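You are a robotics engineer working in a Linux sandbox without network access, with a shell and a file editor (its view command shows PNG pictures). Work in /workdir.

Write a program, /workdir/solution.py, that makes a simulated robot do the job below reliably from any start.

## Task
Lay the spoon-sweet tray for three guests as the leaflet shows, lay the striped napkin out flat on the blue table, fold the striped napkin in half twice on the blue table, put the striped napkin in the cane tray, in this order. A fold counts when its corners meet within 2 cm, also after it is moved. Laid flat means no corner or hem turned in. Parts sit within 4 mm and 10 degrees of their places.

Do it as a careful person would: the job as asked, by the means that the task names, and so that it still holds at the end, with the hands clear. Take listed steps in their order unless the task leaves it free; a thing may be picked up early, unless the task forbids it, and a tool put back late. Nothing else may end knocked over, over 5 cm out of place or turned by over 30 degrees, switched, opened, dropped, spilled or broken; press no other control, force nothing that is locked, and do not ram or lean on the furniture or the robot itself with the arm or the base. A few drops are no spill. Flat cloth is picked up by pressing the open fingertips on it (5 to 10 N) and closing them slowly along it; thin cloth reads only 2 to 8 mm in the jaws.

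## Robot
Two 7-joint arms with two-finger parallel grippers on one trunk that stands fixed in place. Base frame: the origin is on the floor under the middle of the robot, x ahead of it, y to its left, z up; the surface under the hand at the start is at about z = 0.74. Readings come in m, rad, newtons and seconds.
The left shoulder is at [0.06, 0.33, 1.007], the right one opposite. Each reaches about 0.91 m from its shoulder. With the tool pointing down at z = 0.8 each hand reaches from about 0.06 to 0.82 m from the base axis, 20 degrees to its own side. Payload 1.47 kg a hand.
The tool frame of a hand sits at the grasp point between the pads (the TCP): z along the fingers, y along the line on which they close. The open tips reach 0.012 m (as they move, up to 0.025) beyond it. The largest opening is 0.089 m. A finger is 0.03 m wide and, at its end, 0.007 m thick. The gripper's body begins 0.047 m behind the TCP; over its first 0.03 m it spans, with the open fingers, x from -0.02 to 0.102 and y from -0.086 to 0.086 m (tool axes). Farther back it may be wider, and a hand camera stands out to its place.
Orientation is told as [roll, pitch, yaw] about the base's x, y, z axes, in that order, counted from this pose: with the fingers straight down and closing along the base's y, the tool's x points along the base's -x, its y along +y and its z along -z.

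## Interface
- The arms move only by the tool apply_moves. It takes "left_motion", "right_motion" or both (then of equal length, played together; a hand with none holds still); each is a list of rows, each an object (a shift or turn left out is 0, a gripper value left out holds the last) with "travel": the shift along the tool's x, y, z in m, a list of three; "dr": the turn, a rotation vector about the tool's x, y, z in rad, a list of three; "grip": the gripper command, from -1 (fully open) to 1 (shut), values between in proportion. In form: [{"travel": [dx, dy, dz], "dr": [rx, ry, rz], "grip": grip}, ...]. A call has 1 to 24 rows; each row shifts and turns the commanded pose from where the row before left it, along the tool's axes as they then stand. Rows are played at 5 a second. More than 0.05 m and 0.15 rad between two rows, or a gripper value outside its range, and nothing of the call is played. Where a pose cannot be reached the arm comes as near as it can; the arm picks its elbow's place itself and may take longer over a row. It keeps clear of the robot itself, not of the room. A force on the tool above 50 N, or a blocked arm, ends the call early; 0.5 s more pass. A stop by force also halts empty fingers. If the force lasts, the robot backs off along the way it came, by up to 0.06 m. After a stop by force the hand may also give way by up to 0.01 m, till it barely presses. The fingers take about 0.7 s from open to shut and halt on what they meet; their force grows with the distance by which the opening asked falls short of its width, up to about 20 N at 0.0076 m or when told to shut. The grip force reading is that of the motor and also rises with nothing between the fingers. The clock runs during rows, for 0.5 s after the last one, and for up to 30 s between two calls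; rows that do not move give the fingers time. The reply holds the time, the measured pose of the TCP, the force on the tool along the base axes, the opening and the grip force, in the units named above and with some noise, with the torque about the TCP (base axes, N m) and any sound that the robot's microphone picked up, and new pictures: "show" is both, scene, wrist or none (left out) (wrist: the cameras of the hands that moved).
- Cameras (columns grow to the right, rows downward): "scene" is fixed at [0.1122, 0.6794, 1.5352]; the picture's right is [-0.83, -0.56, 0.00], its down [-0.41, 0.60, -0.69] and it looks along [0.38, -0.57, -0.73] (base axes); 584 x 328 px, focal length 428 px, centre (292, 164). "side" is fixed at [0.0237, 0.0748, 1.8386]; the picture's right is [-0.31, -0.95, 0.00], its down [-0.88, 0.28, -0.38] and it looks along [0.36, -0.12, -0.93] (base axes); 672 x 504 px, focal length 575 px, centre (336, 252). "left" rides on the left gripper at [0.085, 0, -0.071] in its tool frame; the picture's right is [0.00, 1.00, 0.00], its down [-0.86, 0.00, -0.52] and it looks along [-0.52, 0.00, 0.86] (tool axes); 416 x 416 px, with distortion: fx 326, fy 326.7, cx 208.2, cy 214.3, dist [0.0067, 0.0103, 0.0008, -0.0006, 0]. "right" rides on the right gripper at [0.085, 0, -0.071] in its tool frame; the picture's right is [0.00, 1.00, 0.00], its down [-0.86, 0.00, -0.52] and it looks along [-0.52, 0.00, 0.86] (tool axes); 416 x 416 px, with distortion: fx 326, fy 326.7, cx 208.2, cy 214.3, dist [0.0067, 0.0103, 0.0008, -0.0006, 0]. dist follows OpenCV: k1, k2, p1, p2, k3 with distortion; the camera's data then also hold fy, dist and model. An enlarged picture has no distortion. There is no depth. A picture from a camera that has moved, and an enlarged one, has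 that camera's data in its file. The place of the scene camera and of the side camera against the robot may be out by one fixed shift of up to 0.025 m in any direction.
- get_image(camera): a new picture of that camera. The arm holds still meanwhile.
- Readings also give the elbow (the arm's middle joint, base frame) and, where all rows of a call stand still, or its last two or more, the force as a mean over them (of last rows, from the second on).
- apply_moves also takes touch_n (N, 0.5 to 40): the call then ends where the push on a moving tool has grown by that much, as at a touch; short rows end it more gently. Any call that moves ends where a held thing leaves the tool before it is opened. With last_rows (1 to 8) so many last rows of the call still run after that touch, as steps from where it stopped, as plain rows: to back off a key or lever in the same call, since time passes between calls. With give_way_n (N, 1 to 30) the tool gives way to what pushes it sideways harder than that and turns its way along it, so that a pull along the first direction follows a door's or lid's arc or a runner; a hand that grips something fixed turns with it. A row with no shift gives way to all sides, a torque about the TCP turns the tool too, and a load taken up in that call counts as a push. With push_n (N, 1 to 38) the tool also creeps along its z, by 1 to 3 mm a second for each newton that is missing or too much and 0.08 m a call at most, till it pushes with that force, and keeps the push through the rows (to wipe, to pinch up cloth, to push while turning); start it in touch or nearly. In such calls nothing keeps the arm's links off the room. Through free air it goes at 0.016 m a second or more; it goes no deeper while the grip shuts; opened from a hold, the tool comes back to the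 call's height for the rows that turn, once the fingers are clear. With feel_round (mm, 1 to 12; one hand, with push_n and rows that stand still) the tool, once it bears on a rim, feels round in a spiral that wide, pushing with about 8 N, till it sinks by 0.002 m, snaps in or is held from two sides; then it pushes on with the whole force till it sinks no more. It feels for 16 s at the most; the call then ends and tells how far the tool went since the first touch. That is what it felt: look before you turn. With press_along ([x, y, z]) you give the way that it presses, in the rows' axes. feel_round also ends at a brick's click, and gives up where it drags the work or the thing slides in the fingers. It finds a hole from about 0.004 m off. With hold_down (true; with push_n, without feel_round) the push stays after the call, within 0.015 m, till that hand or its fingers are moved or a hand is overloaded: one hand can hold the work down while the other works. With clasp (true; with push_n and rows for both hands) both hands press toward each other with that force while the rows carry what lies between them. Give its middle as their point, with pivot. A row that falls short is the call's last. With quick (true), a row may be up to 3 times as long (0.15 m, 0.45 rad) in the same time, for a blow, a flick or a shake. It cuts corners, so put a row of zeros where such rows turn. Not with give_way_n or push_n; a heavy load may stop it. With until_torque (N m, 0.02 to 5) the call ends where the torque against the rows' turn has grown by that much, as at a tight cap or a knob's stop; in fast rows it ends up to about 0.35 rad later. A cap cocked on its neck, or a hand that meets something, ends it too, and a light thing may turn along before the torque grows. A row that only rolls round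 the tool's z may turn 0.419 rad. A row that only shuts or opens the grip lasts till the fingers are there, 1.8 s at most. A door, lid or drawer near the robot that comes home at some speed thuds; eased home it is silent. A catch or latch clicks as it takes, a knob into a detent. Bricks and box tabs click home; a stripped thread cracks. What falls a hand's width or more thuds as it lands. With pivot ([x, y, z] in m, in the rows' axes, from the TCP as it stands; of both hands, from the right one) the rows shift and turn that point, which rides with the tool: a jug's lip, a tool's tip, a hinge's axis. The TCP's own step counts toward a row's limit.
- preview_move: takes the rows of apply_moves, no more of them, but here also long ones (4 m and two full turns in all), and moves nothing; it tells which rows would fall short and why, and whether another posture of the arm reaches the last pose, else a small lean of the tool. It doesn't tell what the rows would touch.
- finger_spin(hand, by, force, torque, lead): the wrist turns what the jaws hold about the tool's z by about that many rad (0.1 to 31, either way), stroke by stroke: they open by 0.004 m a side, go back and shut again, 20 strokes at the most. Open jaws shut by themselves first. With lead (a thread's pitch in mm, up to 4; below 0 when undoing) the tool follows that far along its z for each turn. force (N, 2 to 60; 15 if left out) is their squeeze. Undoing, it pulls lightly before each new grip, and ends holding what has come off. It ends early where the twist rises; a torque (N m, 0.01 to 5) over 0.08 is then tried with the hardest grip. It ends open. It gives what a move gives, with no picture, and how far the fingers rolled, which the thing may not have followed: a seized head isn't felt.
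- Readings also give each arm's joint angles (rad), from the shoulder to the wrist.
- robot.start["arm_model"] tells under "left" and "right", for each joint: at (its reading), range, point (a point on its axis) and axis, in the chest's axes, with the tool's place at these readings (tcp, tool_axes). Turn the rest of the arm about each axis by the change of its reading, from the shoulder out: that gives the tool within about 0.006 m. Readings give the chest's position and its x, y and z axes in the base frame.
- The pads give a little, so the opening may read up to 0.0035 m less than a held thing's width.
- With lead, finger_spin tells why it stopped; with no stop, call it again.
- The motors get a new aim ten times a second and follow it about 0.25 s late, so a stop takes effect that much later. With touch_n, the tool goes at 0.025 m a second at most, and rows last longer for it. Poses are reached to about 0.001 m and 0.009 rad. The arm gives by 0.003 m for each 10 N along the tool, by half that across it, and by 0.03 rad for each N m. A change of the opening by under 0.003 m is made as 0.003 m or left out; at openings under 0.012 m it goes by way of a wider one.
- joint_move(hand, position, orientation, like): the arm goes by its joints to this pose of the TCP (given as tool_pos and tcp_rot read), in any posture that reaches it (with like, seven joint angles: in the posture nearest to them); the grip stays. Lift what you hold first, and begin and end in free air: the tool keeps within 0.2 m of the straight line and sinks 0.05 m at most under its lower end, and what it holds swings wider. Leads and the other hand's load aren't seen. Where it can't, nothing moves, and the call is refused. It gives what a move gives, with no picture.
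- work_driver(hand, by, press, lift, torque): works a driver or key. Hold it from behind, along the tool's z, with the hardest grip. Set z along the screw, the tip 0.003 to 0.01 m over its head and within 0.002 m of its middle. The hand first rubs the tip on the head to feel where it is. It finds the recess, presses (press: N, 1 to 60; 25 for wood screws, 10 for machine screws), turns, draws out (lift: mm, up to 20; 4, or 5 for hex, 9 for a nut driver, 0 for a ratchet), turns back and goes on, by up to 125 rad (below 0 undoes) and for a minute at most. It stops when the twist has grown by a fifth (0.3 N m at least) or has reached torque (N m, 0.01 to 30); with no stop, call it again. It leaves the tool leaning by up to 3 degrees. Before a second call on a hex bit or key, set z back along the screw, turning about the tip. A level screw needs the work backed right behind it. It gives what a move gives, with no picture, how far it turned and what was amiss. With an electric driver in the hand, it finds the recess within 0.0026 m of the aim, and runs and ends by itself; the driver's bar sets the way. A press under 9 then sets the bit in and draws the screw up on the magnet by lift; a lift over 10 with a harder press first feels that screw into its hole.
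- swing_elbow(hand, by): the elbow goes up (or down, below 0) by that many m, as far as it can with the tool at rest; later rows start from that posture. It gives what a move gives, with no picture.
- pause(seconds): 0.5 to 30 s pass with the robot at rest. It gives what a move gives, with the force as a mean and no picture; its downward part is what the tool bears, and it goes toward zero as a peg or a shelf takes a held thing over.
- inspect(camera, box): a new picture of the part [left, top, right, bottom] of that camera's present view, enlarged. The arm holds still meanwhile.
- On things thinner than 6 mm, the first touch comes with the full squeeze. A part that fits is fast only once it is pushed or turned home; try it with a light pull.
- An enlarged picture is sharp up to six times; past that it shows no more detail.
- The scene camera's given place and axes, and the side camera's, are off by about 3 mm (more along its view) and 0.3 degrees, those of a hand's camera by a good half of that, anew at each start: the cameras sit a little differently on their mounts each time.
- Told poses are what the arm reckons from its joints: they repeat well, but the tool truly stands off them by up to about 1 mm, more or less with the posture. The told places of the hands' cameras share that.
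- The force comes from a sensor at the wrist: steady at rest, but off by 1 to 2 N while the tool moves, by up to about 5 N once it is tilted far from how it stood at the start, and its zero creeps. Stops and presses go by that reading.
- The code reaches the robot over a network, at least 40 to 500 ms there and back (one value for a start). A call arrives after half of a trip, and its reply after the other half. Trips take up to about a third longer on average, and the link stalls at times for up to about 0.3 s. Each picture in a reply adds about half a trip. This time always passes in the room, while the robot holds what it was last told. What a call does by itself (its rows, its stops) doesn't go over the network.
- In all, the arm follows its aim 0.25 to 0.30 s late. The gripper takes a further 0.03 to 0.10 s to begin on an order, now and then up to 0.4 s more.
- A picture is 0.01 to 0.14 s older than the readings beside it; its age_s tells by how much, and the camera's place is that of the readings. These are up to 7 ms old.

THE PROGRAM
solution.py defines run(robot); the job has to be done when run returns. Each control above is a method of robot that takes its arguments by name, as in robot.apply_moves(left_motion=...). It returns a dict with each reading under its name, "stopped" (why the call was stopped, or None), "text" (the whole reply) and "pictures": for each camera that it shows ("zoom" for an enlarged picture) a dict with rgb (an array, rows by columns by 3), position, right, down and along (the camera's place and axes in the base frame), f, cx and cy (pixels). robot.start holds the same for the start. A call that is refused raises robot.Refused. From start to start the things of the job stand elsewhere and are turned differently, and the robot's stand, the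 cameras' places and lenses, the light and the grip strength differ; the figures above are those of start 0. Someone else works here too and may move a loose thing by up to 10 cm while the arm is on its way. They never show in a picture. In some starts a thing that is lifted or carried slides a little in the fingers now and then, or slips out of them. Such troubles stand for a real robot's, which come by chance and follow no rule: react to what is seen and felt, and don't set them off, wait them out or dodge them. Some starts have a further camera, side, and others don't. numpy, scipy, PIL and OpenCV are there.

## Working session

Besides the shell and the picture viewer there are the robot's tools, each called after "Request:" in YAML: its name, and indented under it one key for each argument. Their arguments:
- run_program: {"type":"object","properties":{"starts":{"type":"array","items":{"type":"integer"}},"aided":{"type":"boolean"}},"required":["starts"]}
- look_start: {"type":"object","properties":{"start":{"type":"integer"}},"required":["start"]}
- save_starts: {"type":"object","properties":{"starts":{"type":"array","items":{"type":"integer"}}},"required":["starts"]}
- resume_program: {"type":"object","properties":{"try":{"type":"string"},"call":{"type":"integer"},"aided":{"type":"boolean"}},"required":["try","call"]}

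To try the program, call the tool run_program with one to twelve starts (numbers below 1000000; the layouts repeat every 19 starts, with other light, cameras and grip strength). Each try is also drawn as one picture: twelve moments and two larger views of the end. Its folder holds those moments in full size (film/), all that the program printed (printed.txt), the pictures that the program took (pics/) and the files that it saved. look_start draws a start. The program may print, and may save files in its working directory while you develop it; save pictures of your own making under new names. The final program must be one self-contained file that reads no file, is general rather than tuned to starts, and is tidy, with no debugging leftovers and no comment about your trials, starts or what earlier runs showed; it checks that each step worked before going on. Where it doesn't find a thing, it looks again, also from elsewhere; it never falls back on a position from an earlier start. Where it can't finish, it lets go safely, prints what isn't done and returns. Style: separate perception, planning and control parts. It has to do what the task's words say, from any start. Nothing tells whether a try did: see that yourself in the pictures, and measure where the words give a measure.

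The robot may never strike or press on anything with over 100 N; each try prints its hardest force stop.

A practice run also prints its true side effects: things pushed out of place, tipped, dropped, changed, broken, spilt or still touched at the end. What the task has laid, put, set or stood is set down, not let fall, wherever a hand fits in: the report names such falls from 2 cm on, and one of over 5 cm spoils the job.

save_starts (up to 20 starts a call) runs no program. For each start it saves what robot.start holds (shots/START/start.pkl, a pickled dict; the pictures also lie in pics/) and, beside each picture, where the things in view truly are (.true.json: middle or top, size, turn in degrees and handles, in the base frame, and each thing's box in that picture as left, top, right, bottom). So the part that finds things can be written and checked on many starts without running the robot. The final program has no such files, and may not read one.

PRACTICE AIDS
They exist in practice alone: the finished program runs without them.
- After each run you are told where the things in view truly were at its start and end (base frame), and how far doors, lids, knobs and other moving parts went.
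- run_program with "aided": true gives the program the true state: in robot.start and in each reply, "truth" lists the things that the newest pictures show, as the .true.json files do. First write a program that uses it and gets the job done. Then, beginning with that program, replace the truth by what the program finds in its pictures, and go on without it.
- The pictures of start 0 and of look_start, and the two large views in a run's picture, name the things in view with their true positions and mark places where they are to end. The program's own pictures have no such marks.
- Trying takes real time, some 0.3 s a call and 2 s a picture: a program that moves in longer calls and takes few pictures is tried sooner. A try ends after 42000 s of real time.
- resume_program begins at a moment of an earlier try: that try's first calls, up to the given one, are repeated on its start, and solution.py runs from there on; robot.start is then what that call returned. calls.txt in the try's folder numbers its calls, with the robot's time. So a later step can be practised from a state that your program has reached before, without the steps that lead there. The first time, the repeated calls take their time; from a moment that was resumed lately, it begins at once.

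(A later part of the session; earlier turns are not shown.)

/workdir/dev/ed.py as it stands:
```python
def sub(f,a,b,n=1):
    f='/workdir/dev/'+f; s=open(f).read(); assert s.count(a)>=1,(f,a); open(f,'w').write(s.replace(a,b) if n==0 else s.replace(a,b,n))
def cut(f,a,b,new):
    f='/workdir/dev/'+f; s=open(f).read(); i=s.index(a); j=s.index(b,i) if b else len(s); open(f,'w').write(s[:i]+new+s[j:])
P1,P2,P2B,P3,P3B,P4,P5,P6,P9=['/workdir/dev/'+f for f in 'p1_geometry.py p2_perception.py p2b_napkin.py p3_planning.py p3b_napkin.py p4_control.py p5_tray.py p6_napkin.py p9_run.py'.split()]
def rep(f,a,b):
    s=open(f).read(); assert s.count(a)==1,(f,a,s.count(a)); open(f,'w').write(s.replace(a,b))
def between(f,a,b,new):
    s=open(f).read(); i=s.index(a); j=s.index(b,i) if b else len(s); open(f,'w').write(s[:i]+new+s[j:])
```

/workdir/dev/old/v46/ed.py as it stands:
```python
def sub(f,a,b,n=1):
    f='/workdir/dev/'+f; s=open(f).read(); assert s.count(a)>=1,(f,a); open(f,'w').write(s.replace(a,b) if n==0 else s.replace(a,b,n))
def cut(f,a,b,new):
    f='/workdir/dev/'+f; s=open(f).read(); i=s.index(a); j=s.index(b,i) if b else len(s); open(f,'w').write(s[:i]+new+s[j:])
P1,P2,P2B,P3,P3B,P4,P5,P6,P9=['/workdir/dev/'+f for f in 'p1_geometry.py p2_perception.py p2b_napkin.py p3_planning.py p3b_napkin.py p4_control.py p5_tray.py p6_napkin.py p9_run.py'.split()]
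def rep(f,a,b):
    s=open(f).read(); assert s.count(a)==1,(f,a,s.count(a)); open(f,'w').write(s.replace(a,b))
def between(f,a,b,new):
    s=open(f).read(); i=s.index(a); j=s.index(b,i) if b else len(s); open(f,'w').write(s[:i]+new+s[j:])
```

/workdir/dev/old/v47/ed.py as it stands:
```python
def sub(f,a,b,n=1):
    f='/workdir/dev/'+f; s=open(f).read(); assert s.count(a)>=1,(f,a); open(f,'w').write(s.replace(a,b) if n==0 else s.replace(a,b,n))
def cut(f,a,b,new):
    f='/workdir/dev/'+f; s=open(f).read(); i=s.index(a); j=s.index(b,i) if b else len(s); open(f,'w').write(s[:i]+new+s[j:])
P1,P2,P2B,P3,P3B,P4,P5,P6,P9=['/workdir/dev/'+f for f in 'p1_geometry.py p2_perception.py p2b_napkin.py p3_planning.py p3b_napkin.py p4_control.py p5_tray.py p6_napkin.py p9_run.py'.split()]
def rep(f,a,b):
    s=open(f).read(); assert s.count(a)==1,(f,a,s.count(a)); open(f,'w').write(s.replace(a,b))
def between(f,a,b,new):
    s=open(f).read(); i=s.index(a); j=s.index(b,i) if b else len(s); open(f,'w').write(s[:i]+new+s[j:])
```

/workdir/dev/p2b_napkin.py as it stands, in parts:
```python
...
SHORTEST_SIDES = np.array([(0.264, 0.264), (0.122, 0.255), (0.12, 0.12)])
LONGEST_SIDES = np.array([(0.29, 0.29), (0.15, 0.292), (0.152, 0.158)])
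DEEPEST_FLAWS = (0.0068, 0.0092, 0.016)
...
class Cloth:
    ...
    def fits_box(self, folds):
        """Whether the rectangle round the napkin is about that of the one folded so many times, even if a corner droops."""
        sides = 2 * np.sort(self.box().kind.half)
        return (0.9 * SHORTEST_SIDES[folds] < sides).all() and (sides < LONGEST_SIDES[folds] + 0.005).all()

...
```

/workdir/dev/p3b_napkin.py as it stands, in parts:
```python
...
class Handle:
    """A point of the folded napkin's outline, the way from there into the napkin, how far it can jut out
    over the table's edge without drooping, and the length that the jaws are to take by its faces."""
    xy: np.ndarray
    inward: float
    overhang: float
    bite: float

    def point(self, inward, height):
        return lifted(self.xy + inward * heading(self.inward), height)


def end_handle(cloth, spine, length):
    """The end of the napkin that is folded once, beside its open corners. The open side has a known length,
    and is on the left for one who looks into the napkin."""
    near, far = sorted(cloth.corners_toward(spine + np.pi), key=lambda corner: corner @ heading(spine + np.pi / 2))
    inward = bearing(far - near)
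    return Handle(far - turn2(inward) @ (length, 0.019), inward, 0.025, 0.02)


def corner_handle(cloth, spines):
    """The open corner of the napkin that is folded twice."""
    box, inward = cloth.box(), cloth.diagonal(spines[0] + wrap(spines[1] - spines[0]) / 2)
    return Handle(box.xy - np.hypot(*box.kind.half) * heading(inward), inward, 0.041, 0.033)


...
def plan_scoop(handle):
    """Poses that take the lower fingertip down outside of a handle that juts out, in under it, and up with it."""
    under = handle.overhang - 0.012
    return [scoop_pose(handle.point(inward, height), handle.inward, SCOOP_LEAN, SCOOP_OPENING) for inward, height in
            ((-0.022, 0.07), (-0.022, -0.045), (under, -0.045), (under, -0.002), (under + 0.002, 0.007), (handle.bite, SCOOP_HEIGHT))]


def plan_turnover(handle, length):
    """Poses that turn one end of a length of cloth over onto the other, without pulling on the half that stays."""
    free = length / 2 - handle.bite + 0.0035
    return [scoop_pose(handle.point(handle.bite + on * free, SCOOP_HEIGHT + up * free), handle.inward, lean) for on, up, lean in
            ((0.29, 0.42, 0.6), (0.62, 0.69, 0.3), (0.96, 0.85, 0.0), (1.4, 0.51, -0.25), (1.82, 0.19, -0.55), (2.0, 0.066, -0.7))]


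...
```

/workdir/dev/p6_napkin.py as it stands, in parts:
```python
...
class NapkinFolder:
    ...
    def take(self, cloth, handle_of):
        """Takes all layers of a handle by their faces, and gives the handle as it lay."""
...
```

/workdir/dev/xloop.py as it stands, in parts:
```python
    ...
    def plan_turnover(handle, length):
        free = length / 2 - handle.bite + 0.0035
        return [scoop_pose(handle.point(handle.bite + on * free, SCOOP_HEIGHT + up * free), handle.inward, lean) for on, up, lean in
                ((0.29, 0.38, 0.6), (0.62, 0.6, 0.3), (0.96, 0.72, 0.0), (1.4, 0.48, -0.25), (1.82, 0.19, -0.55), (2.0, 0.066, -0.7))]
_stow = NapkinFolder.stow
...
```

```bash
cd /workdir/dev; cat > /tmp/e.py <<'EOF'
from ed import *
rep(P3B,"((0.29, 0.42, 0.6), (0.62, 0.69, 0.3), (0.96, 0.85, 0.0), (1.4, 0.51, -0.25)","((0.29, 0.38, 0.6), (0.62, 0.6, 0.3), (0.96, 0.72, 0.0), (1.4, 0.48, -0.25)")
rep(P3B,'''    over the table's edge without drooping, and the length that the jaws are to take by its faces."""
    xy: np.ndarray
    inward: float
    overhang: float
''','''    over the table's edge without drooping, how high the lower finger lifts it, and the length that the jaws take."""
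    xy: np.ndarray
    inward: float
    overhang: float
    heave: float
''')
rep(P3B,"inward, 0.025, 0.02)","inward, 0.025, 0.015, 0.022)")
rep(P3B,"inward, 0.041, 0.033)","inward, 0.041, 0.007, 0.033)")
rep(P3B,"(under + 0.002, 0.007), (handle.bite","(under + 0.0028, handle.heave), (handle.bite")
rep(P2B,"(0.152, 0.158)])","(0.149, 0.15)])")
rep(P2B,"(sides < LONGEST_SIDES[folds] + 0.005).all()","(sides < LONGEST_SIDES[folds] + 0.006 * folds).all()")
EOF
PYTHONPATH=. python3 /tmp/e.py && echo ok
python3 s.py '072*' 2>&1 | cut -c1-420; python3 s.py '074*' 2>&1 | cut -c1-420;  python3 s.py '076*' 2>&1 | cut -c1-420
```

```text
ok
311 L7 <#52 the jaws missed it> TRAY-DONE#423@18m .33 t .36 S .38 > .37 t .40 t .49 S .59 S .65 S .95(d13) S 1.02(d7) S 1.03(d5) 
   FOLD#672@63m [690:142x283 d6 e7,12] > [700:142x280 d14 e7,10] sc2.1 [711:143x147 d4 E20] > [721:143x145 d12 E27] [734:142x146 d12 E27] sc3.1 STOW18 laid True 748 E21 ALL-DONE#748@78m <#781 TROUBLE time>
312 L8 TRAY-DONE#319@14m .34 t .46 S .81 S 1.01(d14) w 1.02(d6) 
   FOLD#402@25m [418:142x282 d5 e7,8] > [428:141x279 d39 e9,9] sc1.9 [439:145x149 d6 E41] > [449:144x145 d11 E44] [462:144x145 d11 E44] sc3.7 STOW37 laid True 476 E42 ALL-DONE#476@41m .33 S .77 S 1.02(d10) w 1.02(d4) 
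   FOLD#550@57m [566:141x283 d3 e11,16] > [576:141x279 d42 e12,15] sc1.9 [587:147x147 d8 E17] > [597:142x147 d12 E22] [610:141x147 d11 E22] sc3.1 STOW37 laid True 624 E15 ALL-DONE#624@72m <#657 TROUBLE time>
316 L12 <#46 the jaws missed it> TRAY-DONE#319@14m .35 t .44 S .96(d8) S 1.03(d4) 
   FOLD#394@26m [414:140x281 d4 e5,8] > [424:140x280 d41 e4,12] sc2.4 [435:143x145 d4 E12] > [445:142x144 d11 E20] sc3.3 STOW33 laid True 459 E15 ALL-DONE#459@41m .23 t .25 t .37 S .50 S .88 S <#559 TROUBLE time>
319 L15 <#241 it does not go in> <#252 the jaws missed it> <#280 it is not where it was> <#483 it does not go in> <#535 it does not sit in it> <#557 it does not sit in it> <#573 it does not sit in it> <#914 it is not where it was> TRAY-DONE#1232@60m .33 t .35 t .34 <#1278 the jaws missed it> .33 t <#1302 TROUBLE time>
321 L17 TRAY-DONE#317@14m .33 t .33 t .28 t .55 S .77 S 1.01(d10) w 1.01(d6) 
   FOLD#413@34m [433:140x284 d6 e7,25] > [444:140x283 d21 e6,24] sc2.5 [455:142x144 d3 E25] > [466:141x142 d13 E23] sc3.2 STOW56 laid True 480 E24 ALL-DONE#480@51m .32 S .34 S .39 t .36 <#551 the jaws missed it> <#563 TROUBLE time>
322 L18 <#117 it slipped in the fingers> TRAY-DONE#424@21m .32 t .44 S .82 S .93 S 1.00(d9) w 1.01(d4) 
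   FOLD#525@39m [541:138x276 d4 e2,5] > [550:139x277 d15 e5,13] sc2.4 [561:139x142 d4 E29] > [571:141x142 d8 E32] > [580:140x141 d12 E33] [593:140x141 d11 E33] sc3.3 STOW81 laid True 607 E27 ALL-DONE#607@57m .20 t .21 t <#664 TROUBLE time>
324 L1 TRAY-DONE#323@15m .33 t .37 S .53 S .78 S 1.01(d6) S .95(d9) S 1.00(d10) w 1.03(d6) 
   FOLD#463@42m [480:142x281 d4 e6,7] > [490:141x279 d33 e5,9] > [501:141x278 d29 e5,10] sc2.4 [512:145x146 d6 E19] > [522:144x145 d13 E23] [535:144x145 d13 E23] sc3.2 STOW38 laid True 549 E21 ALL-DONE#549@59m .23 t <#582 the jaws missed it> .24 t <#605 TROUBLE time>
326 L3 <#186 it does not sit in it> TRAY-DONE#369@17m .33 t .47 S .72 S 1.02(d10) w 1.03(d10) S 1.04(d8) w 1.04(d8) FLIP .63 S 1.00(d8) S .41 S .54 S .95(d10) w 1.00(d7) w 1.00(d5) 
   FOLD#582@56m [600:140x283 d4 e11,22] > [610:140x281 d21 e11,19] sc2.5 [621:142x144 d3 E43] > [632:141x142 d12 E40] [645:141x142 d11 E40] sc3.6 STOW67 laid True 659 E37 ALL-DONE#659@74m <#692 TROUBLE time>
328 L5 TRAY-DONE#399@17m .34 t .46 S .97(d6) S 1.02(d6) S 1.05(d4) 
   FOLD#481@32m [501:141x282 d10 e11,28] > [512:140x283 d21 e11,27] sc2.9 [522:144x145 d5 E17] > [533:144x146 d16 E18] sc3.5 STOW88 laid True 547 E21 ALL-DONE#547@48m .31 t .34 > .34 S .37 t <#608 the jaws missed it> .37 S .56 S <#655 TROUBLE time>
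332 L9 TRAY-DONE#403@17m .33 t .35 S .48 S .52 > .51 S .54 S .54 t <#521 the jaws missed it> .53 > .54 <#545 the jaws missed it> .54 S .43 S .51 S .69 S .69 > .67 S <#663 TROUBLE time>
334 L11 TRAY-DONE#394@19m .37 t .45 S .82 > .71 S 1.00(d7) w .99(d6) S 1.03(d3) 
   FOLD#498@37m [515:141x281 d4 e3,9] > [526:141x280 d16 e4,17] sc2.3 [537:141x145 d2 E19] > [547:141x145 d12 E27] sc3.2 STOW81 laid True 561 E17 ALL-DONE#561@54m .28 t .30 t .42 S <#625 TROUBLE time>
337 L14 <#87 the jaws missed it> <#277 it does not go in> <#376 it slipped in the fingers> <#522 it does not sit in it> <#544 it does not sit in it> <#566 it does not sit in it> <#687 it slipped in the fingers> <#739 it is not where it was> <#792 it is not where it was> <#929 it does not go in> <#982 it is not where it was> <#1035 it is not where it was> <#1278 it is not to be seen> <#1286 the jaws missed it> <#1339 
320 L16 TRAY-DONE#335@19m .34 t .43 S .66 S .78 S 1.00(d8) S 1.00(d10) w 1.02(d5) 
   FOLD#451@37m [469:140x280 d4 e5,9] > [480:140x279 d32 e6,9] > [491:141x280 d34 e5,9] sc2.0 [503:144x145 d3 E13] ALL-DONE#505@49m > <#513 again> .28 t .42 S .96(d34) S 1.01(d15) w 1.01(d14) FLIP .63 S <#618 TROUBLE time>
325 L2 <#99 it does not go in> <#135 it slipped in the fingers> TRAY-DONE#421@21m .34 t .35 <#489 the fingers met something> .36 S .73 S .96(d13) S 1.02(d10) S 1.03(d5) 
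   FOLD#566@38m [584:140x281 d4 e5,11] > [595:140x278 d26 e5,19] sc2.3 [607:145x145 d6 E19] ALL-DONE#609@46m > <#617 again> .28 t .34 S .59 S 1.04(d9) w 1.04(d4) 
   FOLD#703@62m [721:141x283 d6 e1,13] > [731:141x279 d31 e2,14] sc2.0 [743:143x143 d4 E14] > [756:141x142 d18 E20] > [767:142x142 d15 E20] sc3.1 STOW29 laid True 783 E14 NAPKIN-DONE#794@79m
327 L4 <#46 the jaws missed it> TRAY-DONE#407@21m .32 t .33 S .60 S 1.03(d2) 
   FOLD#486@31m [503:142x283 d5 e5,7] > [514:141x280 d19 e4,8] sc2.0 [526:144x145 d2 E12] ALL-DONE#528@38m > <#535 again> .28 t .24 t .40 S .69 S 1.00(d6) 
   FOLD#604@57m [621:139x283 d6 e8,9] > [632:143x281 d17 e7,9] sc2.0 [644:139x151 d6 E19] > [656:140x149 d31 E22] > [668:140x149 d26 E23] > [682:140x149 d23 E23] > [694:140x149 d25 E23] > [705:138x151 d15 E19] <#707 it does not lie ready at the tab> [709:139x151 d14 E19] > <#729 TROUBLE time>
329 L6 <#138 the jaws missed it> TRAY-DONE#352@19m .33 t .36 S .47 S .40 S .58 S .81 S 1.02(d10) w 1.02(d9) S 1.02(d10) w 1.02(d9) FLIP .62 S 1.03(d11) w 1.03(d6) 
   FOLD#564@56m [583:140x282 d5 e3,10] > [594:140x281 d18 e8,11] sc2.0 [607:144x144 d5 E10] > [619:143x144 d14 E14] [634:142x144 d12 E14] sc3.2 STOW84 laid True 650 E11 NAPKIN-DONE#652@72m
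333 L10 TRAY-DONE#423@18m .34 t .38 t .34 S .40 S .80 S 1.01(d8) w 1.02(d7) S 1.01(d9) w 1.04(d6) 
   FOLD#568@38m [586:141x282 d6 e1,6] > [598:141x284 d19 e4,6] > [608:141x284 d17 e4,6] sc2.1 [620:142x145 d4 E8] ALL-DONE#622@48m > <#629 again> .27 t .34 S .50 S .69 <#696 the jaws missed it> .69 S .83 > .69 S <#756 TROUBLE time>
336 L13 <#50 the jaws missed it> TRAY-DONE#305@17m .33 t .34 > .32 t .33 t .52 S .84 > .77 S .92 S .93 S .92 > .78 S .86 S .99(d16) w 1.01(d13) w 1.01(d9) w 1.01(d9) w 1.01(d8) S 1.03(d5) 
   FOLD#560@60m [577:142x284 d8 e2,2] > [587:142x279 d20 e2,6] > [597:141x282 d16 e2,6] sc2.3 [609:142x143 d3 E23] > [622:141x142 d11 E27] sc3.5 STOW34 laid True 638 E23 NAPKIN-DONE#649@77m
338 L15 TRAY-DONE#325@18m .33 t .43 S .83 S 1.01(d4) 
   FOLD#391@27m [407:141x282 d3 e5,12] > [417:140x279 d19 e5,15] sc2.4 [429:142x144 d2 E12] ALL-DONE#431@34m > <#438 again> .27 t .42 S .44 t .53 t .46 t .46 t .47 t .41 t .33 t .33 t <#575 TROUBLE time>
340 L17 <#189 it slipped in the fingers> <#255 it slipped in the fingers> <#452 it does not go in> TRAY-DONE#588@30m .33 t .35 S .48 S .78 S 1.01(d7) w 1.01(d3) 
   FOLD#691@48m [709:141x283 d5 e6,10] > [722:141x280 d20 e8,10] > [732:140x281 d18 e7,10] sc2.4 [744:142x143 d13 E16] > [756:143x145 d14 E25] sc3.2 STOW45 laid True 772 E16 NAPKIN-DONE#783@66m
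347 L5 TRAY-DONE#303@15m .33 t .44 S .81 S .99(d5) S 1.05(d4) 
   FOLD#389@26m [407:142x281 d4 e3,4] > [419:141x281 d27 e3,6] sc2.0 [431:142x143 d3 E13] ALL-DONE#433@33m > <#440 again> .27 t .54 S .75 S .99(d26) w .99(d25) FLIP .61 S 1.03(d14) w 1.03(d9) w 1.04(d6) 
   FOLD#556@56m [574:141x279 d3 e7,10] > [587:141x282 d24 e9,23] sc2.4 [599:141x143 d4 E29] > [611:143x143 d15 E35] sc3.5 STOW87 laid True 627 E27 NAPKIN-DONE#638@73m
351 L9 TRAY-DONE#330@18m .33 t .36 t .34 S .50 S .81 S .99(d8) w 1.00(d8) w 1.00(d5) S 1.03(d4) S 1.04(d8) w 1.04(d5) 
   FOLD#489@44m [505:141x284 d11 e3,10] [508:142x284 d11 e3,10] S .51 t <#534 the jaws missed it> .52 t .38 S .52 S .51 S <#613 TROUBLE time>
353 L11 TRAY-DONE#346@18m .37 t .39 > .37 S .52 S .99(d9) S 1.01(d5) S 1.03(d3) 
   FOLD#462@36m [478:140x281 d5 e5,10] > [491:143x284 d21 e5,10] > [501:141x284 d16 e5,11] sc2.0 [513:143x143 d3 E22] ALL-DONE#515@46m > <#522 again> .27 t <#533 the jaws missed it> .27 t .26 t .29 t .35 S .44 S <#617 TROUBLE time>
356 L14 TRAY-DONE#405@20m .35 t .43 S .65 S .99(d10) w .99(d6) S .97(d4) S 1.03(d4) 
   FOLD#525@36m [545:142x282 d3 e7,15] > [556:141x280 d35 e6,13] sc2.3 [568:144x146 d4 E14] ALL-DONE#570@45m > <#578 again> .27 t .35 S .69 S .68 S .72 > .66 S 1.01(d5) 
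   FOLD#680@69m [699:140x279 d3 e5,9] > [710:141x280 d31 e6,10] sc2.1 [722:142x144 d4 E12] > [735:140x144 d11 E14] sc3.7 STOW48 laid True 751 E18 NAPKIN-DONE#762@84m
323 L0 TRAY-DONE#28@1m .35 t .45 S .84 > .72 S 1.02(d7) w 1.01(d8) S .95(d12) S 1.04(d4) 
   FOLD#150@23m [167:140x281 d3 e3,4] > [177:141x281 d19 e3,8] sc2.0 [188:142x144 d4 E9] ALL-DONE#189@28m > <#196 again> .27 t .35 S .46 S .48 S .90 > .86 S .97(d28) w .97(d26) S .95(d17) S 1.00(d24) w .99(d19) w .99(d19) FLIP .62 S 1.04(d6) 
   FOLD#387@50m [403:140x282 d10 e2,27] [405:140x282 d10 e2,27] S .50 > .53 S .54 t .53 t .52 > .54 S .58 S <#528 TROUBLE time>
330 L7 TRAY-DONE#27@1m .32 t .34 > .33 S .39 S .63 S .67 S .83 S .96(d14) S 1.00(d10) w 1.01(d7) S 1.01(d13) S 1.03(d6) 
   FOLD#218@37m [233:142x282 d4 e7,7] > [242:142x281 d16 e8,8] sc1.9 [253:144x144 d10 E12] ALL-DONE#254@41m > <#261 again> .27 t .37 S .50 S .50 > .49 S .46 t .30 t .31 t .28 t .30 t .44 S <#421 TROUBLE time>
331 L8 TRAY-DONE#27@0m .34 t .47 S .93 S 1.03(d9) w 1.04(d6) 
   FOLD#105@13m [123:140x283 d3 e7,7] > [133:141x281 d41 e7,7] sc2.4 [144:143x145 d6 E18] > [155:149x155 d16 E28] t .39 S .95(d13) S 1.04(d6) 
   FOLD#203@28m [221:141x284 d4 e4,11] > [231:141x281 d46 e3,12] sc2.4 [242:146x147 d15 E17] ALL-DONE#243@33m > <#250 again> .28 t .42 S .79 S .96(d13) S 1.01(d23) w 1.01(d21) FLIP .63 S .98(d15) S 1.02(d22) w 1.03(d10) w 1.03(d7) w 1.03(d7) S 1.05(d5) 
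   FOLD#419@50m [437:140x283 d5 e5,5] > [447:140x282 d45 e4,7] sc2.0 [458:141x143 d4 E9] ALL-DONE#459@54m > <#466 again> .27 t .34 S .49 S .91 S 1.03(d5) 
   FOLD#535@64m [553:142x283 d6 e5,9] > [563:141x278 d43 e6,18] > [572:141x279 d38 e5,18] sc2.4 [583:145x146 d7 E17] > [594:141x142 d10 E17] [607:142x142 d11 E17] sc3.2 STOW34 laid True 621 E17 NAPKIN-DONE#632@74m <#634 Traceback (most recent call last):>
335 L12 TRAY-DONE#27@0m .35 t .45 S .96(d16) S 1.04(d5) 
   FOLD#95@12m [111:141x282 d4 e3,5] > [121:141x280 d38 e5,5] sc1.9 [132:144x146 d6 E9] ALL-DONE#133@20m > <#141 again> .28 t .49 S .62 S .94(d9) S 1.04(d3) 
   FOLD#209@31m [225:142x281 d4 e3,8] > [236:141x280 d40 e3,11] > [249:142x281 d38 e3,10] sc1.9 [260:141x147 d5 E11] ALL-DONE#261@37m > <#268 again> .27 t .68 S .69 S .92 S 1.03(d6) 
   FOLD#336@46m [352:142x279 d4 e3,7] > [362:141x277 d38 e4,12] sc1.9 [373:145x145 d4 E8] ALL-DONE#374@50m > <#382 again> .28 t .48 S .91 > .75 S .99(d4) 
   FOLD#442@57m [458:142x277 d5 e1,8] > [468:141x277 d36 e1,10] sc1.9 [478:145x154 d9 E22] > [489:146x148 d25 E25] sc3.7 STOW35 laid True 503 E16 NAPKIN-DONE#514@66m <#515 Traceback (most recent call last):>
341 L18 TRAY-DONE#243@12m .33 t .46 S .93 S 1.04(d7) 
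   FOLD#304@21m [320:141x283 d6 e7,7] > [329:142x280 d19 e7,16] sc2.0 [340:144x145 d7 E15] > [350:144x145 d7 E15] t .50 t .37 > .36 S .53 S .50 > .51 S .89 S .94(d7) S 1.00(d4) S .96(d7) S .99(d6) S .95(d7) S 1.01(d6) S .96(d7) S .99(d7) S .95(d10) S 1.02(d6) 
   FOLD#630@57m [646:139x281 d7 e7,15] > [655:140x281 d21 e12,15] sc2.0 [666:144x144 d9 E15] > [678:143x144 d16 E16] [691:142x144 d15 E16] sc3.3 STOW82 laid True 705 E16 NAPKIN-DONE#707@66m
343 L1 TRAY-DONE#264@13m .33 t .36 S .37 S .62 S 1.02(d10) w 1.02(d4) 
   FOLD#364@29m [380:142x285 d4 e4,21] > [391:142x281 d28 e12,21] sc2.1 [402:144x145 d2 E25] > [413:143x145 d2 E24] t .55 S .78 S .96(d11) S 1.01(d11) w 1.03(d10) S 1.05(d12) w 1.04(d12) FLIP .63 S 1.03(d11) w 1.04(d6) 
   FOLD#552@48m [568:142x283 d5 e2,20] > [578:141x280 d34 e5,19] sc2.1 [590:142x144 d2 E18] > [601:142x144 d3 E19] t .48 S .70 S 1.01(d6) S .96(d5) S 1.01(d9) w 1.02(d7) w 1.02(d4) 
   FOLD#698@64m [714:142x279 d2 e3,5] > [724:141x279 d34 e4,11] sc2.1 [735:141x146 d3 E18] > [746:141x145 d11 E19] > [757:142x145 d13 E19] [770:142x145 d13 E19] sc3.5 STOW38 laid True 784 E21 NAPKIN-DONE#786@74m
345 L3 TRAY-DONE#28@1m .33 t .45 S .68 S 1.02(d8) w 1.02(d10) S 1.02(d9) w 1.02(d9) w 1.02(d9) FLIP .62 S 1.04(d9) w 1.04(d4) 
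   FOLD#183@27m [199:141x283 d5 e6,13] > [209:141x280 d28 e5,13] sc2.2 [220:145x146 d6 E16] ALL-DONE#221@31m > <#229 again> .28 t .36 S .39 <#275 the jaws missed it> .40 S .45 t .38 S .28 t .34 S .40 S .80 S .75 > .72 S .84 S .85 S .83 S .91 > .83 S <#515 TROUBLE time>
357 L15 TRAY-DONE#229@11m .33 t .45 S .73 S .34 S .57 S .89 S .95(d9) S 1.02(d10) w 1.02(d4) 
   FOLD#378@31m [394:142x281 d4 e2,7] > [403:142x279 d18 e1,7] sc2.5 [414:141x144 d3 E17] > [424:141x144 d4 E16] t .35 > .36 S .51 S .47 > .46 t .49 S .51 t .51 S .78 S .93 S .99(d13) w 1.02(d7) w 1.02(d4) 
   FOLD#608@56m [624:142x282 d6 e3,10] > [633:141x280 d18 e3,10] sc2.0 [644:141x145 d4 E12] > [655:140x143 d12 E17] [668:141x143 d12 E17] sc3.5 STOW68 laid True 682 E11 NAPKIN-DONE#693@65m
358 L16 TRAY-DONE#28@0m .34 t .43 S .64 S 1.01(d9) w 1.01(d6) 
   FOLD#109@14m [125:142x280 d3 e5,9] > [135:141x280 d32 e9,9] sc2.0 [146:143x145 d3 E15] ALL-DONE#147@21m > <#155 again> .27 t .48 <#181 the jaws missed it> .48 <#195 the jaws missed it> .48 > .48 t .36 t .32 t .37 S .28 t .29 t .33 S .65 S .87 S .94(d19) S .95(d20) S 1.00(d20) w 1.00(d11) w 1.00(d10) S 1.03(d12) w 1.02(d11) FLIP .63 S 1.04(d11) w 1.05(d8) w 1.04(d6) 
   FOLD#469@59m [485:141x283 d4 e6,15] > [495:141x280 d28 e6,14] sc2.0 [506:144x144 d2 E12] > [517:141x143 d14 E20] sc3.3 STOW47 laid True 531 E11 NAPKIN-DONE#542@68m <#543 Traceback (most recent call last):>
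370 L9 TRAY-DONE#28@1m .33 t .36 S .49 S .96(d25) w .98(d30) FLIP .62 S 1.00(d24) w 1.01(d10) w 1.01(d6) S .96(d9) S .95(d8) S 1.01(d13) w 1.03(d4) 
   FOLD#227@32m [243:140x280 d4 e7,18] > [255:140x283 d19 e17,17] sc2.6 [266:142x143 d4 E23] > [277:142x142 d2 E23] t .42 S .51 S .85 S .90 > <#349 it was moved> .90 S .98(d33) w .98(d34) FLIP .62 S 1.04(d8) w 1.05(d5) 
   FOLD#420@53m [436:142x281 d6 e1,11] > [448:143x283 d19 e1,11] sc1.9 [459:142x145 d9 E10] > [470:143x144 d16 E13] sc3.2 STOW32 laid True 484 E13 NAPKIN-DONE#495@64m <#496 Traceback (most recent call last):>
371 L10 TRAY-DONE#27@0m .34 t .38 S .47 S .81 > .62 S .95(d20) w .97(d14) w .98(d13) w .98(d13) w .98(d14) FLIP .63 S 1.04(d11) w 1.04(d6) 
   FOLD#207@28m [223:143x280 d4 e2,15] > [234:141x284 d18 e2,17] > [243:141x283 d15 e2,17] sc2.4 [254:141x145 d15 E11] ALL-DONE#255@33m > <#262 again> .27 t .23 t .24 t .25 t .19 t .39 S .67 S .98(d15) w .98(d14) FLIP .61 S 1.03(d20) w 1.03(d11) w 1.03(d7) w 1.03(d7) S 1.04(d7) w 1.04(d6) 
   FOLD#457@57m [474:141x281 d4 e10,11] > [487:142x285 d20 e12,15] > [496:141x284 d15 e13,15] sc2.0 [507:142x144 d9 E20] > [519:142x146 d21 E31] sc4.0 STOW66 laid True 533 E18 NAPKIN-DONE#544@68m <#546 Traceback (most recent call last):>
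372 L11 TRAY-DONE#28@0m .37 t .44 S .83 > .73 S .81 S 1.01(d11) w 1.02(d10) w 1.02(d5) 
   FOLD#147@20m [166:141x281 d6 e5,10] > [177:141x281 d18 e5,10] sc2.0 [188:143x145 d2 E28] > [199:144x145 d5 E27] t <#207 the jaws missed it> .27 t .31 t .31 t .33 > .34 S .30 t .22 t .34 t .40 S .49 S .47 S .40 > .40 S .46 t .45 <#426 the jaws missed it> .45 > .47 S .59 S .85 S .85 S <#525 TROUBLE time>
```

```bash
cd /workdir/dev; grep -A14 Traceback /workdir/runs/076_start331/log.txt | tail -6; printf 'def run(robot):\n    pass\n' > /workdir/solution.py
```

```text
    _straight(self); forks(self, 'end')
    ~~~~~~~~~^^^^^^
  File "solution.py", line 2025, in straighten_forks
    hand = self.fork_holds[scene.forks_in_rack[-1]].plan.hand
                           ~~~~~~~~~~~~~~~~~~~^^^^
IndexError: list index out of range
```

Request:
run_program:
  starts: [22]
  aided: true

```text
start 22: the program ran to its end; ended at 0 s after 0 calls; force stops 0; side effects: none; picture: runs/077_start22/film.png
truly, at the start (base frame, m): serving tray middle [0.547, 0.307, 0.761], turned 179.0 degrees; guest glass middle [0.61, 0.615, 0.778], turned 96.0 degrees; sweet dish middle [0.35, 0.436, 0.756], turned -75.0 degrees; sweet fork middle [0.354, 0.165, 0.8], turned -87.0 degrees; guest glass middle [0.472, 0.483, 0.778], turned -132.0 degrees; sweet dish middle [0.442, 0.066, 0.756], turned 164.0 degrees; sweet fork middle [0.355, 0.141, 0.8], turned -87.0 degrees; guest glass middle [0.466, 0.592, 0.778], turned 16.0 degrees; sweet dish middle [0.344, 0.267, 0.756], turned 86.0 degrees; sweet fork middle [0.362, 0.117, 0.8], turned -87.0 degrees; fig sweet jar middle [0.541, 0.13, 0.774], turned 20.0 degrees; striped napkin middle [0.555, -0.143, 0.757], its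 own corners [[0.453, -0.093, 0.741], [0.492, -0.126, 0.74], [0.652, -0.169, 0.741], [0.611, -0.056, 0.744]], 31% lying open; blue table top [0.655, 0.05, 0.74], turned 90.0 degrees; cane tray top [0.518, -0.403, 0.745], turned 58.0 degrees; fork block middle [0.358, 0.141, 0.757], turned -87.0 degrees; leaflet middle [0.847, 0.203, 0.873], turned -81.0 degrees
truly, at the end (base frame, m): serving tray middle [0.547, 0.307, 0.761], turned 179.0 degrees; guest glass middle [0.61, 0.615, 0.778], turned 96.0 degrees; sweet dish middle [0.35, 0.436, 0.756], turned -75.0 degrees; sweet fork middle [0.354, 0.165, 0.8], turned -87.0 degrees; guest glass middle [0.472, 0.483, 0.778], turned -132.0 degrees; sweet dish middle [0.442, 0.066, 0.756], turned 164.0 degrees; sweet fork middle [0.355, 0.141, 0.8], turned -87.0 degrees; guest glass middle [0.466, 0.592, 0.778], turned 16.0 degrees; sweet dish middle [0.344, 0.267, 0.756], turned 86.0 degrees; sweet fork middle [0.362, 0.117, 0.8], turned -87.0 degrees; fig sweet jar middle [0.541, 0.13, 0.774], turned 20.0 degrees; striped napkin middle [0.555, -0.143, 0.757], its own corners [[0.453, -0.093, 0.741], [0.492, -0.126, 0.74], [0.652, -0.169, 0.741], [0.611, -0.056, 0.744]], 31% lying open; blue table top [0.655, 0.05, 0.74], turned 90.0 degrees; cane tray top [0.518, -0.403, 0.745], turned 58.0 degrees; fork block middle [0.358, 0.141, 0.757], turned -87.0 degrees; leaflet middle [0.847, 0.203, 0.873], turned -81.0 degrees
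```

```bash
cd /workdir/dev; cat t105.py; cat lib.py | head -60; head -c 1500 /workdir/runs/076_start331/calls.txt; ls /workdir/runs/076_start331/ | grep -v '^c[0-9]\|^f[0-9]'; ls /workdir/runs/076_start331/pics | head -5; cat /workdir/runs/076_start331/pics/*.json | head -c 700; df -h /workdir | tail -1
```

```text
# fold-2 table: variant, reach of the layers, E, detector
import sys,glob,re
for d in sorted(sum((glob.glob('/workdir/runs/'+a) for a in sys.argv[1:]),[])):
    var='';row=None
    for l in open(d+'/log.txt'):
        w=l.split()
        if w[0]=='VARIANT': var='s%s t%s'%(w[2],w[4])
        if l.startswith('SNAP shut1'):
            R=[[int(x) for x in re.findall(r'-?\d+',c)[:3]] for c in l.split(None,3)[3].split('|')]
            row=[d[-3:],var,'reach',' '.join('%3d'%r[0] for r in sorted(R) if r[0]>-100),w[-1]]
        elif row and l.startswith('SNAP view'):
            m=re.search(r'box (\[.*?\]) d (\d+)(?: T \S+ \[(.*?)\] z (\[.*\]))?',l); print('\n',*row,'#'+w[2],m.group(1),'d'+m.group(2),'E%d'%max(map(int,m.group(3).split(','))),m.group(4),end=' '); row=None
        elif w[0]=='SMOOTH': print(*w[2:],'OK' if float(w[2])<.003 and max(-float(w[4]),float(w[5]))<.145 else 'REJ',end=' ')
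        elif l.startswith('SNAP laid'): print('laid',w[2],w[4],end='')
import glob,pickle,sys,os
_src=''.join(open(f).read() for f in sorted(glob.glob('/workdir/dev/p[0-9]*.py'),key=lambda f:f.replace('_','0')))
def note(*a): print(*a)
exec(compile(_src,'src','exec'))
np.set_printoptions(precision=4,suppress=True,linewidth=200)
def load(f,mount=np.zeros(6)):
    p=pickle.load(open(f,'rb')); h=p['camera']
    class R: start=p['readings']
    A=Arms(R); v=View(p,h,A.pose(h),A.opening(h),mount); v.file=f; v.truth=p['truth']; return v
def views(d,mount=np.zeros(6)): return [load(f,mount) for f in sorted(glob.glob(f'/workdir/runs/{d}/c*.pkl'))]
def known(V,name):
    o={}
    for v in V:
        for t in v.truth or []:
            if t['name']==name and 'centre' in t: o[tuple(t['centre'])]=t
    return list(o.values())
def montage(T,cols,out='/workdir/v/a.png'):
    T=list(T)
    while len(T)%cols: T.append(T[0]*0)
    cv2.imwrite(out,np.vstack([np.hstack(T[i:i+cols]) for i in range(0,len(T),cols)])[...,::-1])
def plane(v,o,a,b,ha,hb,res,step=0.01,grid=0.3):
    S,T=np.meshgrid(np.arange(-ha,ha,res),np.arange(hb,-hb,-res))
    uv=v.project(np.array(o)+S[...,None]*np.array(a)+T[...,None]*np.array(b)).astype(np.float32)
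    im=cv2.remap(v.picture['rgb'],uv,None,cv2.INTER_CUBIC); ov=im.copy()
    for k in range(-40,41):
        u=int(round((k*step+ha)/res)); w=int(round((hb-k*step)/res)); col=(255,0,0) if k==0 else (255,255,0) if k%5==0 else (255,255,255)
        cv2.line(ov,(u,0),(u,5000),col,1); cv2.line(ov,(0,w),(5000,w),col,1)
    return cv2.addWeighted(im,1-grid,ov,grid,0)
def overlay(v,things,scale=1.0,label=''):
    im=v.picture['rgb'].copy(); im[v.clear==0]=(im[v.clear==0]*0.6+(0,0,60)).astype(np.uint8); im=cv2.resize(im,None,fx=scale,fy=scale,interpolation=cv2.INTER_CUBIC if scale>=1 else cv2.INTER_AREA)
    for t in things:
        (pts,nrm,h,rays),n=sight_edges(v,t,0.002); r=misfit(v,(pts,nrm,h,rays),t)
        for e in t.kind.edges:
            P=t.outward(e.points); N=e.normals@turn2(t.yaw).T; H=t.lift+e.height
            for u in v.project(lifted(P,H)): cv2.circle(im,tuple(((u+0.5)*scale).astype(int).tolist()),1,(255,0,0),-1)
        for u,a in zip(v.project(lifted(t.outward(pts),h+t.lift)),r): cv2.circle(im,tuple(((u+0.5)*scale).astype(int).tolist()),1,(0,255,0) if abs(a)<1.5 else (255,255,0),-1)
    cv2.putText(im,v.file.split('/')[-1][:-4]+' '+label,(4,14),0,0.45,(255,255,0),1)
    return im
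def refreshes(d,pat='*'):
    out=[]
    for f in sorted(glob.glob(f'/workdir/runs/{d}/f[0-9]*_{pat}.pk')):
        r=pickle.load(open(f,'rb')); v=load(f'/workdir/runs/{d}/c{r["n"]:03d}.pkl'); v.eye,v.axes=r['eye'],r['axes']
        m=copy.copy(v); m.clear=np.unpackbits(r['clear'])[:416*416].reshape(416,416); r['v'],r['m']=v,m; r['chain']=v.picture['chain']; out.append(r)
    return out
KINDS={k.name:k for k in (TRAY,JAR,GLASS,DISH,BLOCK,BASKET)}
1 1.0 s apply_moves
2 6.4 s apply_moves
3 7.8 s apply_moves
4 8.6 s apply_moves
5 8.7 s get_image
6 11.6 s apply_moves
7 11.6 s get_image
8 14.3 s apply_moves
9 14.3 s get_image
10 16.6 s apply_moves
11 16.7 s get_image
12 19.1 s apply_moves
13 19.2 s get_image
14 21.1 s apply_moves
15 21.1 s get_image
16 23.1 s apply_moves
17 23.2 s get_image
18 25.1 s apply_moves
19 25.9 s apply_moves
20 25.9 s get_image
21 28.6 s apply_moves
22 28.7 s get_image
23 31.5 s apply_moves
24 31.6 s get_image
25 34.2 s apply_moves
26 34.3 s get_image
27 37.8 s apply_moves
28 65.2 s apply_moves
29 65.3 s get_image
30 67.0 s apply_moves
31 67.1 s get_image
32 71.4 s apply_moves
33 71.4 s get_image
34 74.9 s apply_moves
35 75.0 s get_image
36 76.7 s apply_moves
37 76.8 s get_image
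38 83.7 s apply_moves
39 83.8 s get_image
40 88.3 s apply_moves
41 89.1 s apply_moves
42 90.5 s apply_moves
43 92.7 s apply_moves
44 96.1 s apply_moves
45 97.5 s apply_moves
46 98.5 s apply_moves
47 103.1 s apply_moves
48 103.2 s get_image
49 106.2 s apply_moves
50 108.7 s joint_move
51 108.8 s get_image
52 113.1 s apply_moves
53 113.2 s get_image
54 114.7 s apply_moves
55 116.7 s apply_moves
56 120.9 s apply_moves
57 123.3 s apply_moves
58 124.4 s apply_moves
59 127.6 s apply_moves
60 128.8 s apply_moves
61 132.0 s apply_moves
62 132.1 s get_image
63 136.8 s apply_moves
64 141.8 s apply_moves
65 141.9 s get_image
66 144.2 s apply_moves
67 146.1 s apply_moves
68 147.9 s apply_moves
69 150.5 s apply_moves
70 153.6 s apply_mcalls.txt
film
film.png
log.txt
pics
printed.txt
solution.py
000_left.json
000_left.png
000_right.json
000_right.png
000_scene.json
{"position": [0.3391, 0.3222, 1.1203], "right": [-0.0009, 1.0, 0.0019], "down": [0.856, -0.0002, 0.5169], "along": [0.5169, 0.0021, -0.856], "f": 326.0, "cx": 208.2, "cy": 214.3, "fy": 326.7, "dist": [0.0067, 0.0103, 0.0008, -0.0006, 0], "model": "radial", "age_s": 0.034}{"position": [0.2952, -0.093, 1.1601], "right": [0.0, 1.0, 0.0039], "down": [0.8563, -0.0021, 0.5166], "along": [0.5166, 0.0033, -0.8563], "f": 326.0, "cx": 208.2, "cy": 214.3, "fy": 326.7, "dist": [0.0067, 0.0103, 0.0008, -0.0006, 0], "model": "radial", "age_s": 0.047}{"position": [0.2975, 0.9078, 1.4107], "right": [-0.9758, -0.2186, 0.0], "down": [-0.1398, 0.624, -0.7689], "along": [0.1681, -0.7503, -0.6394], "f": 349.4, "/dev/vda        252G   18G   65G  21% /
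```

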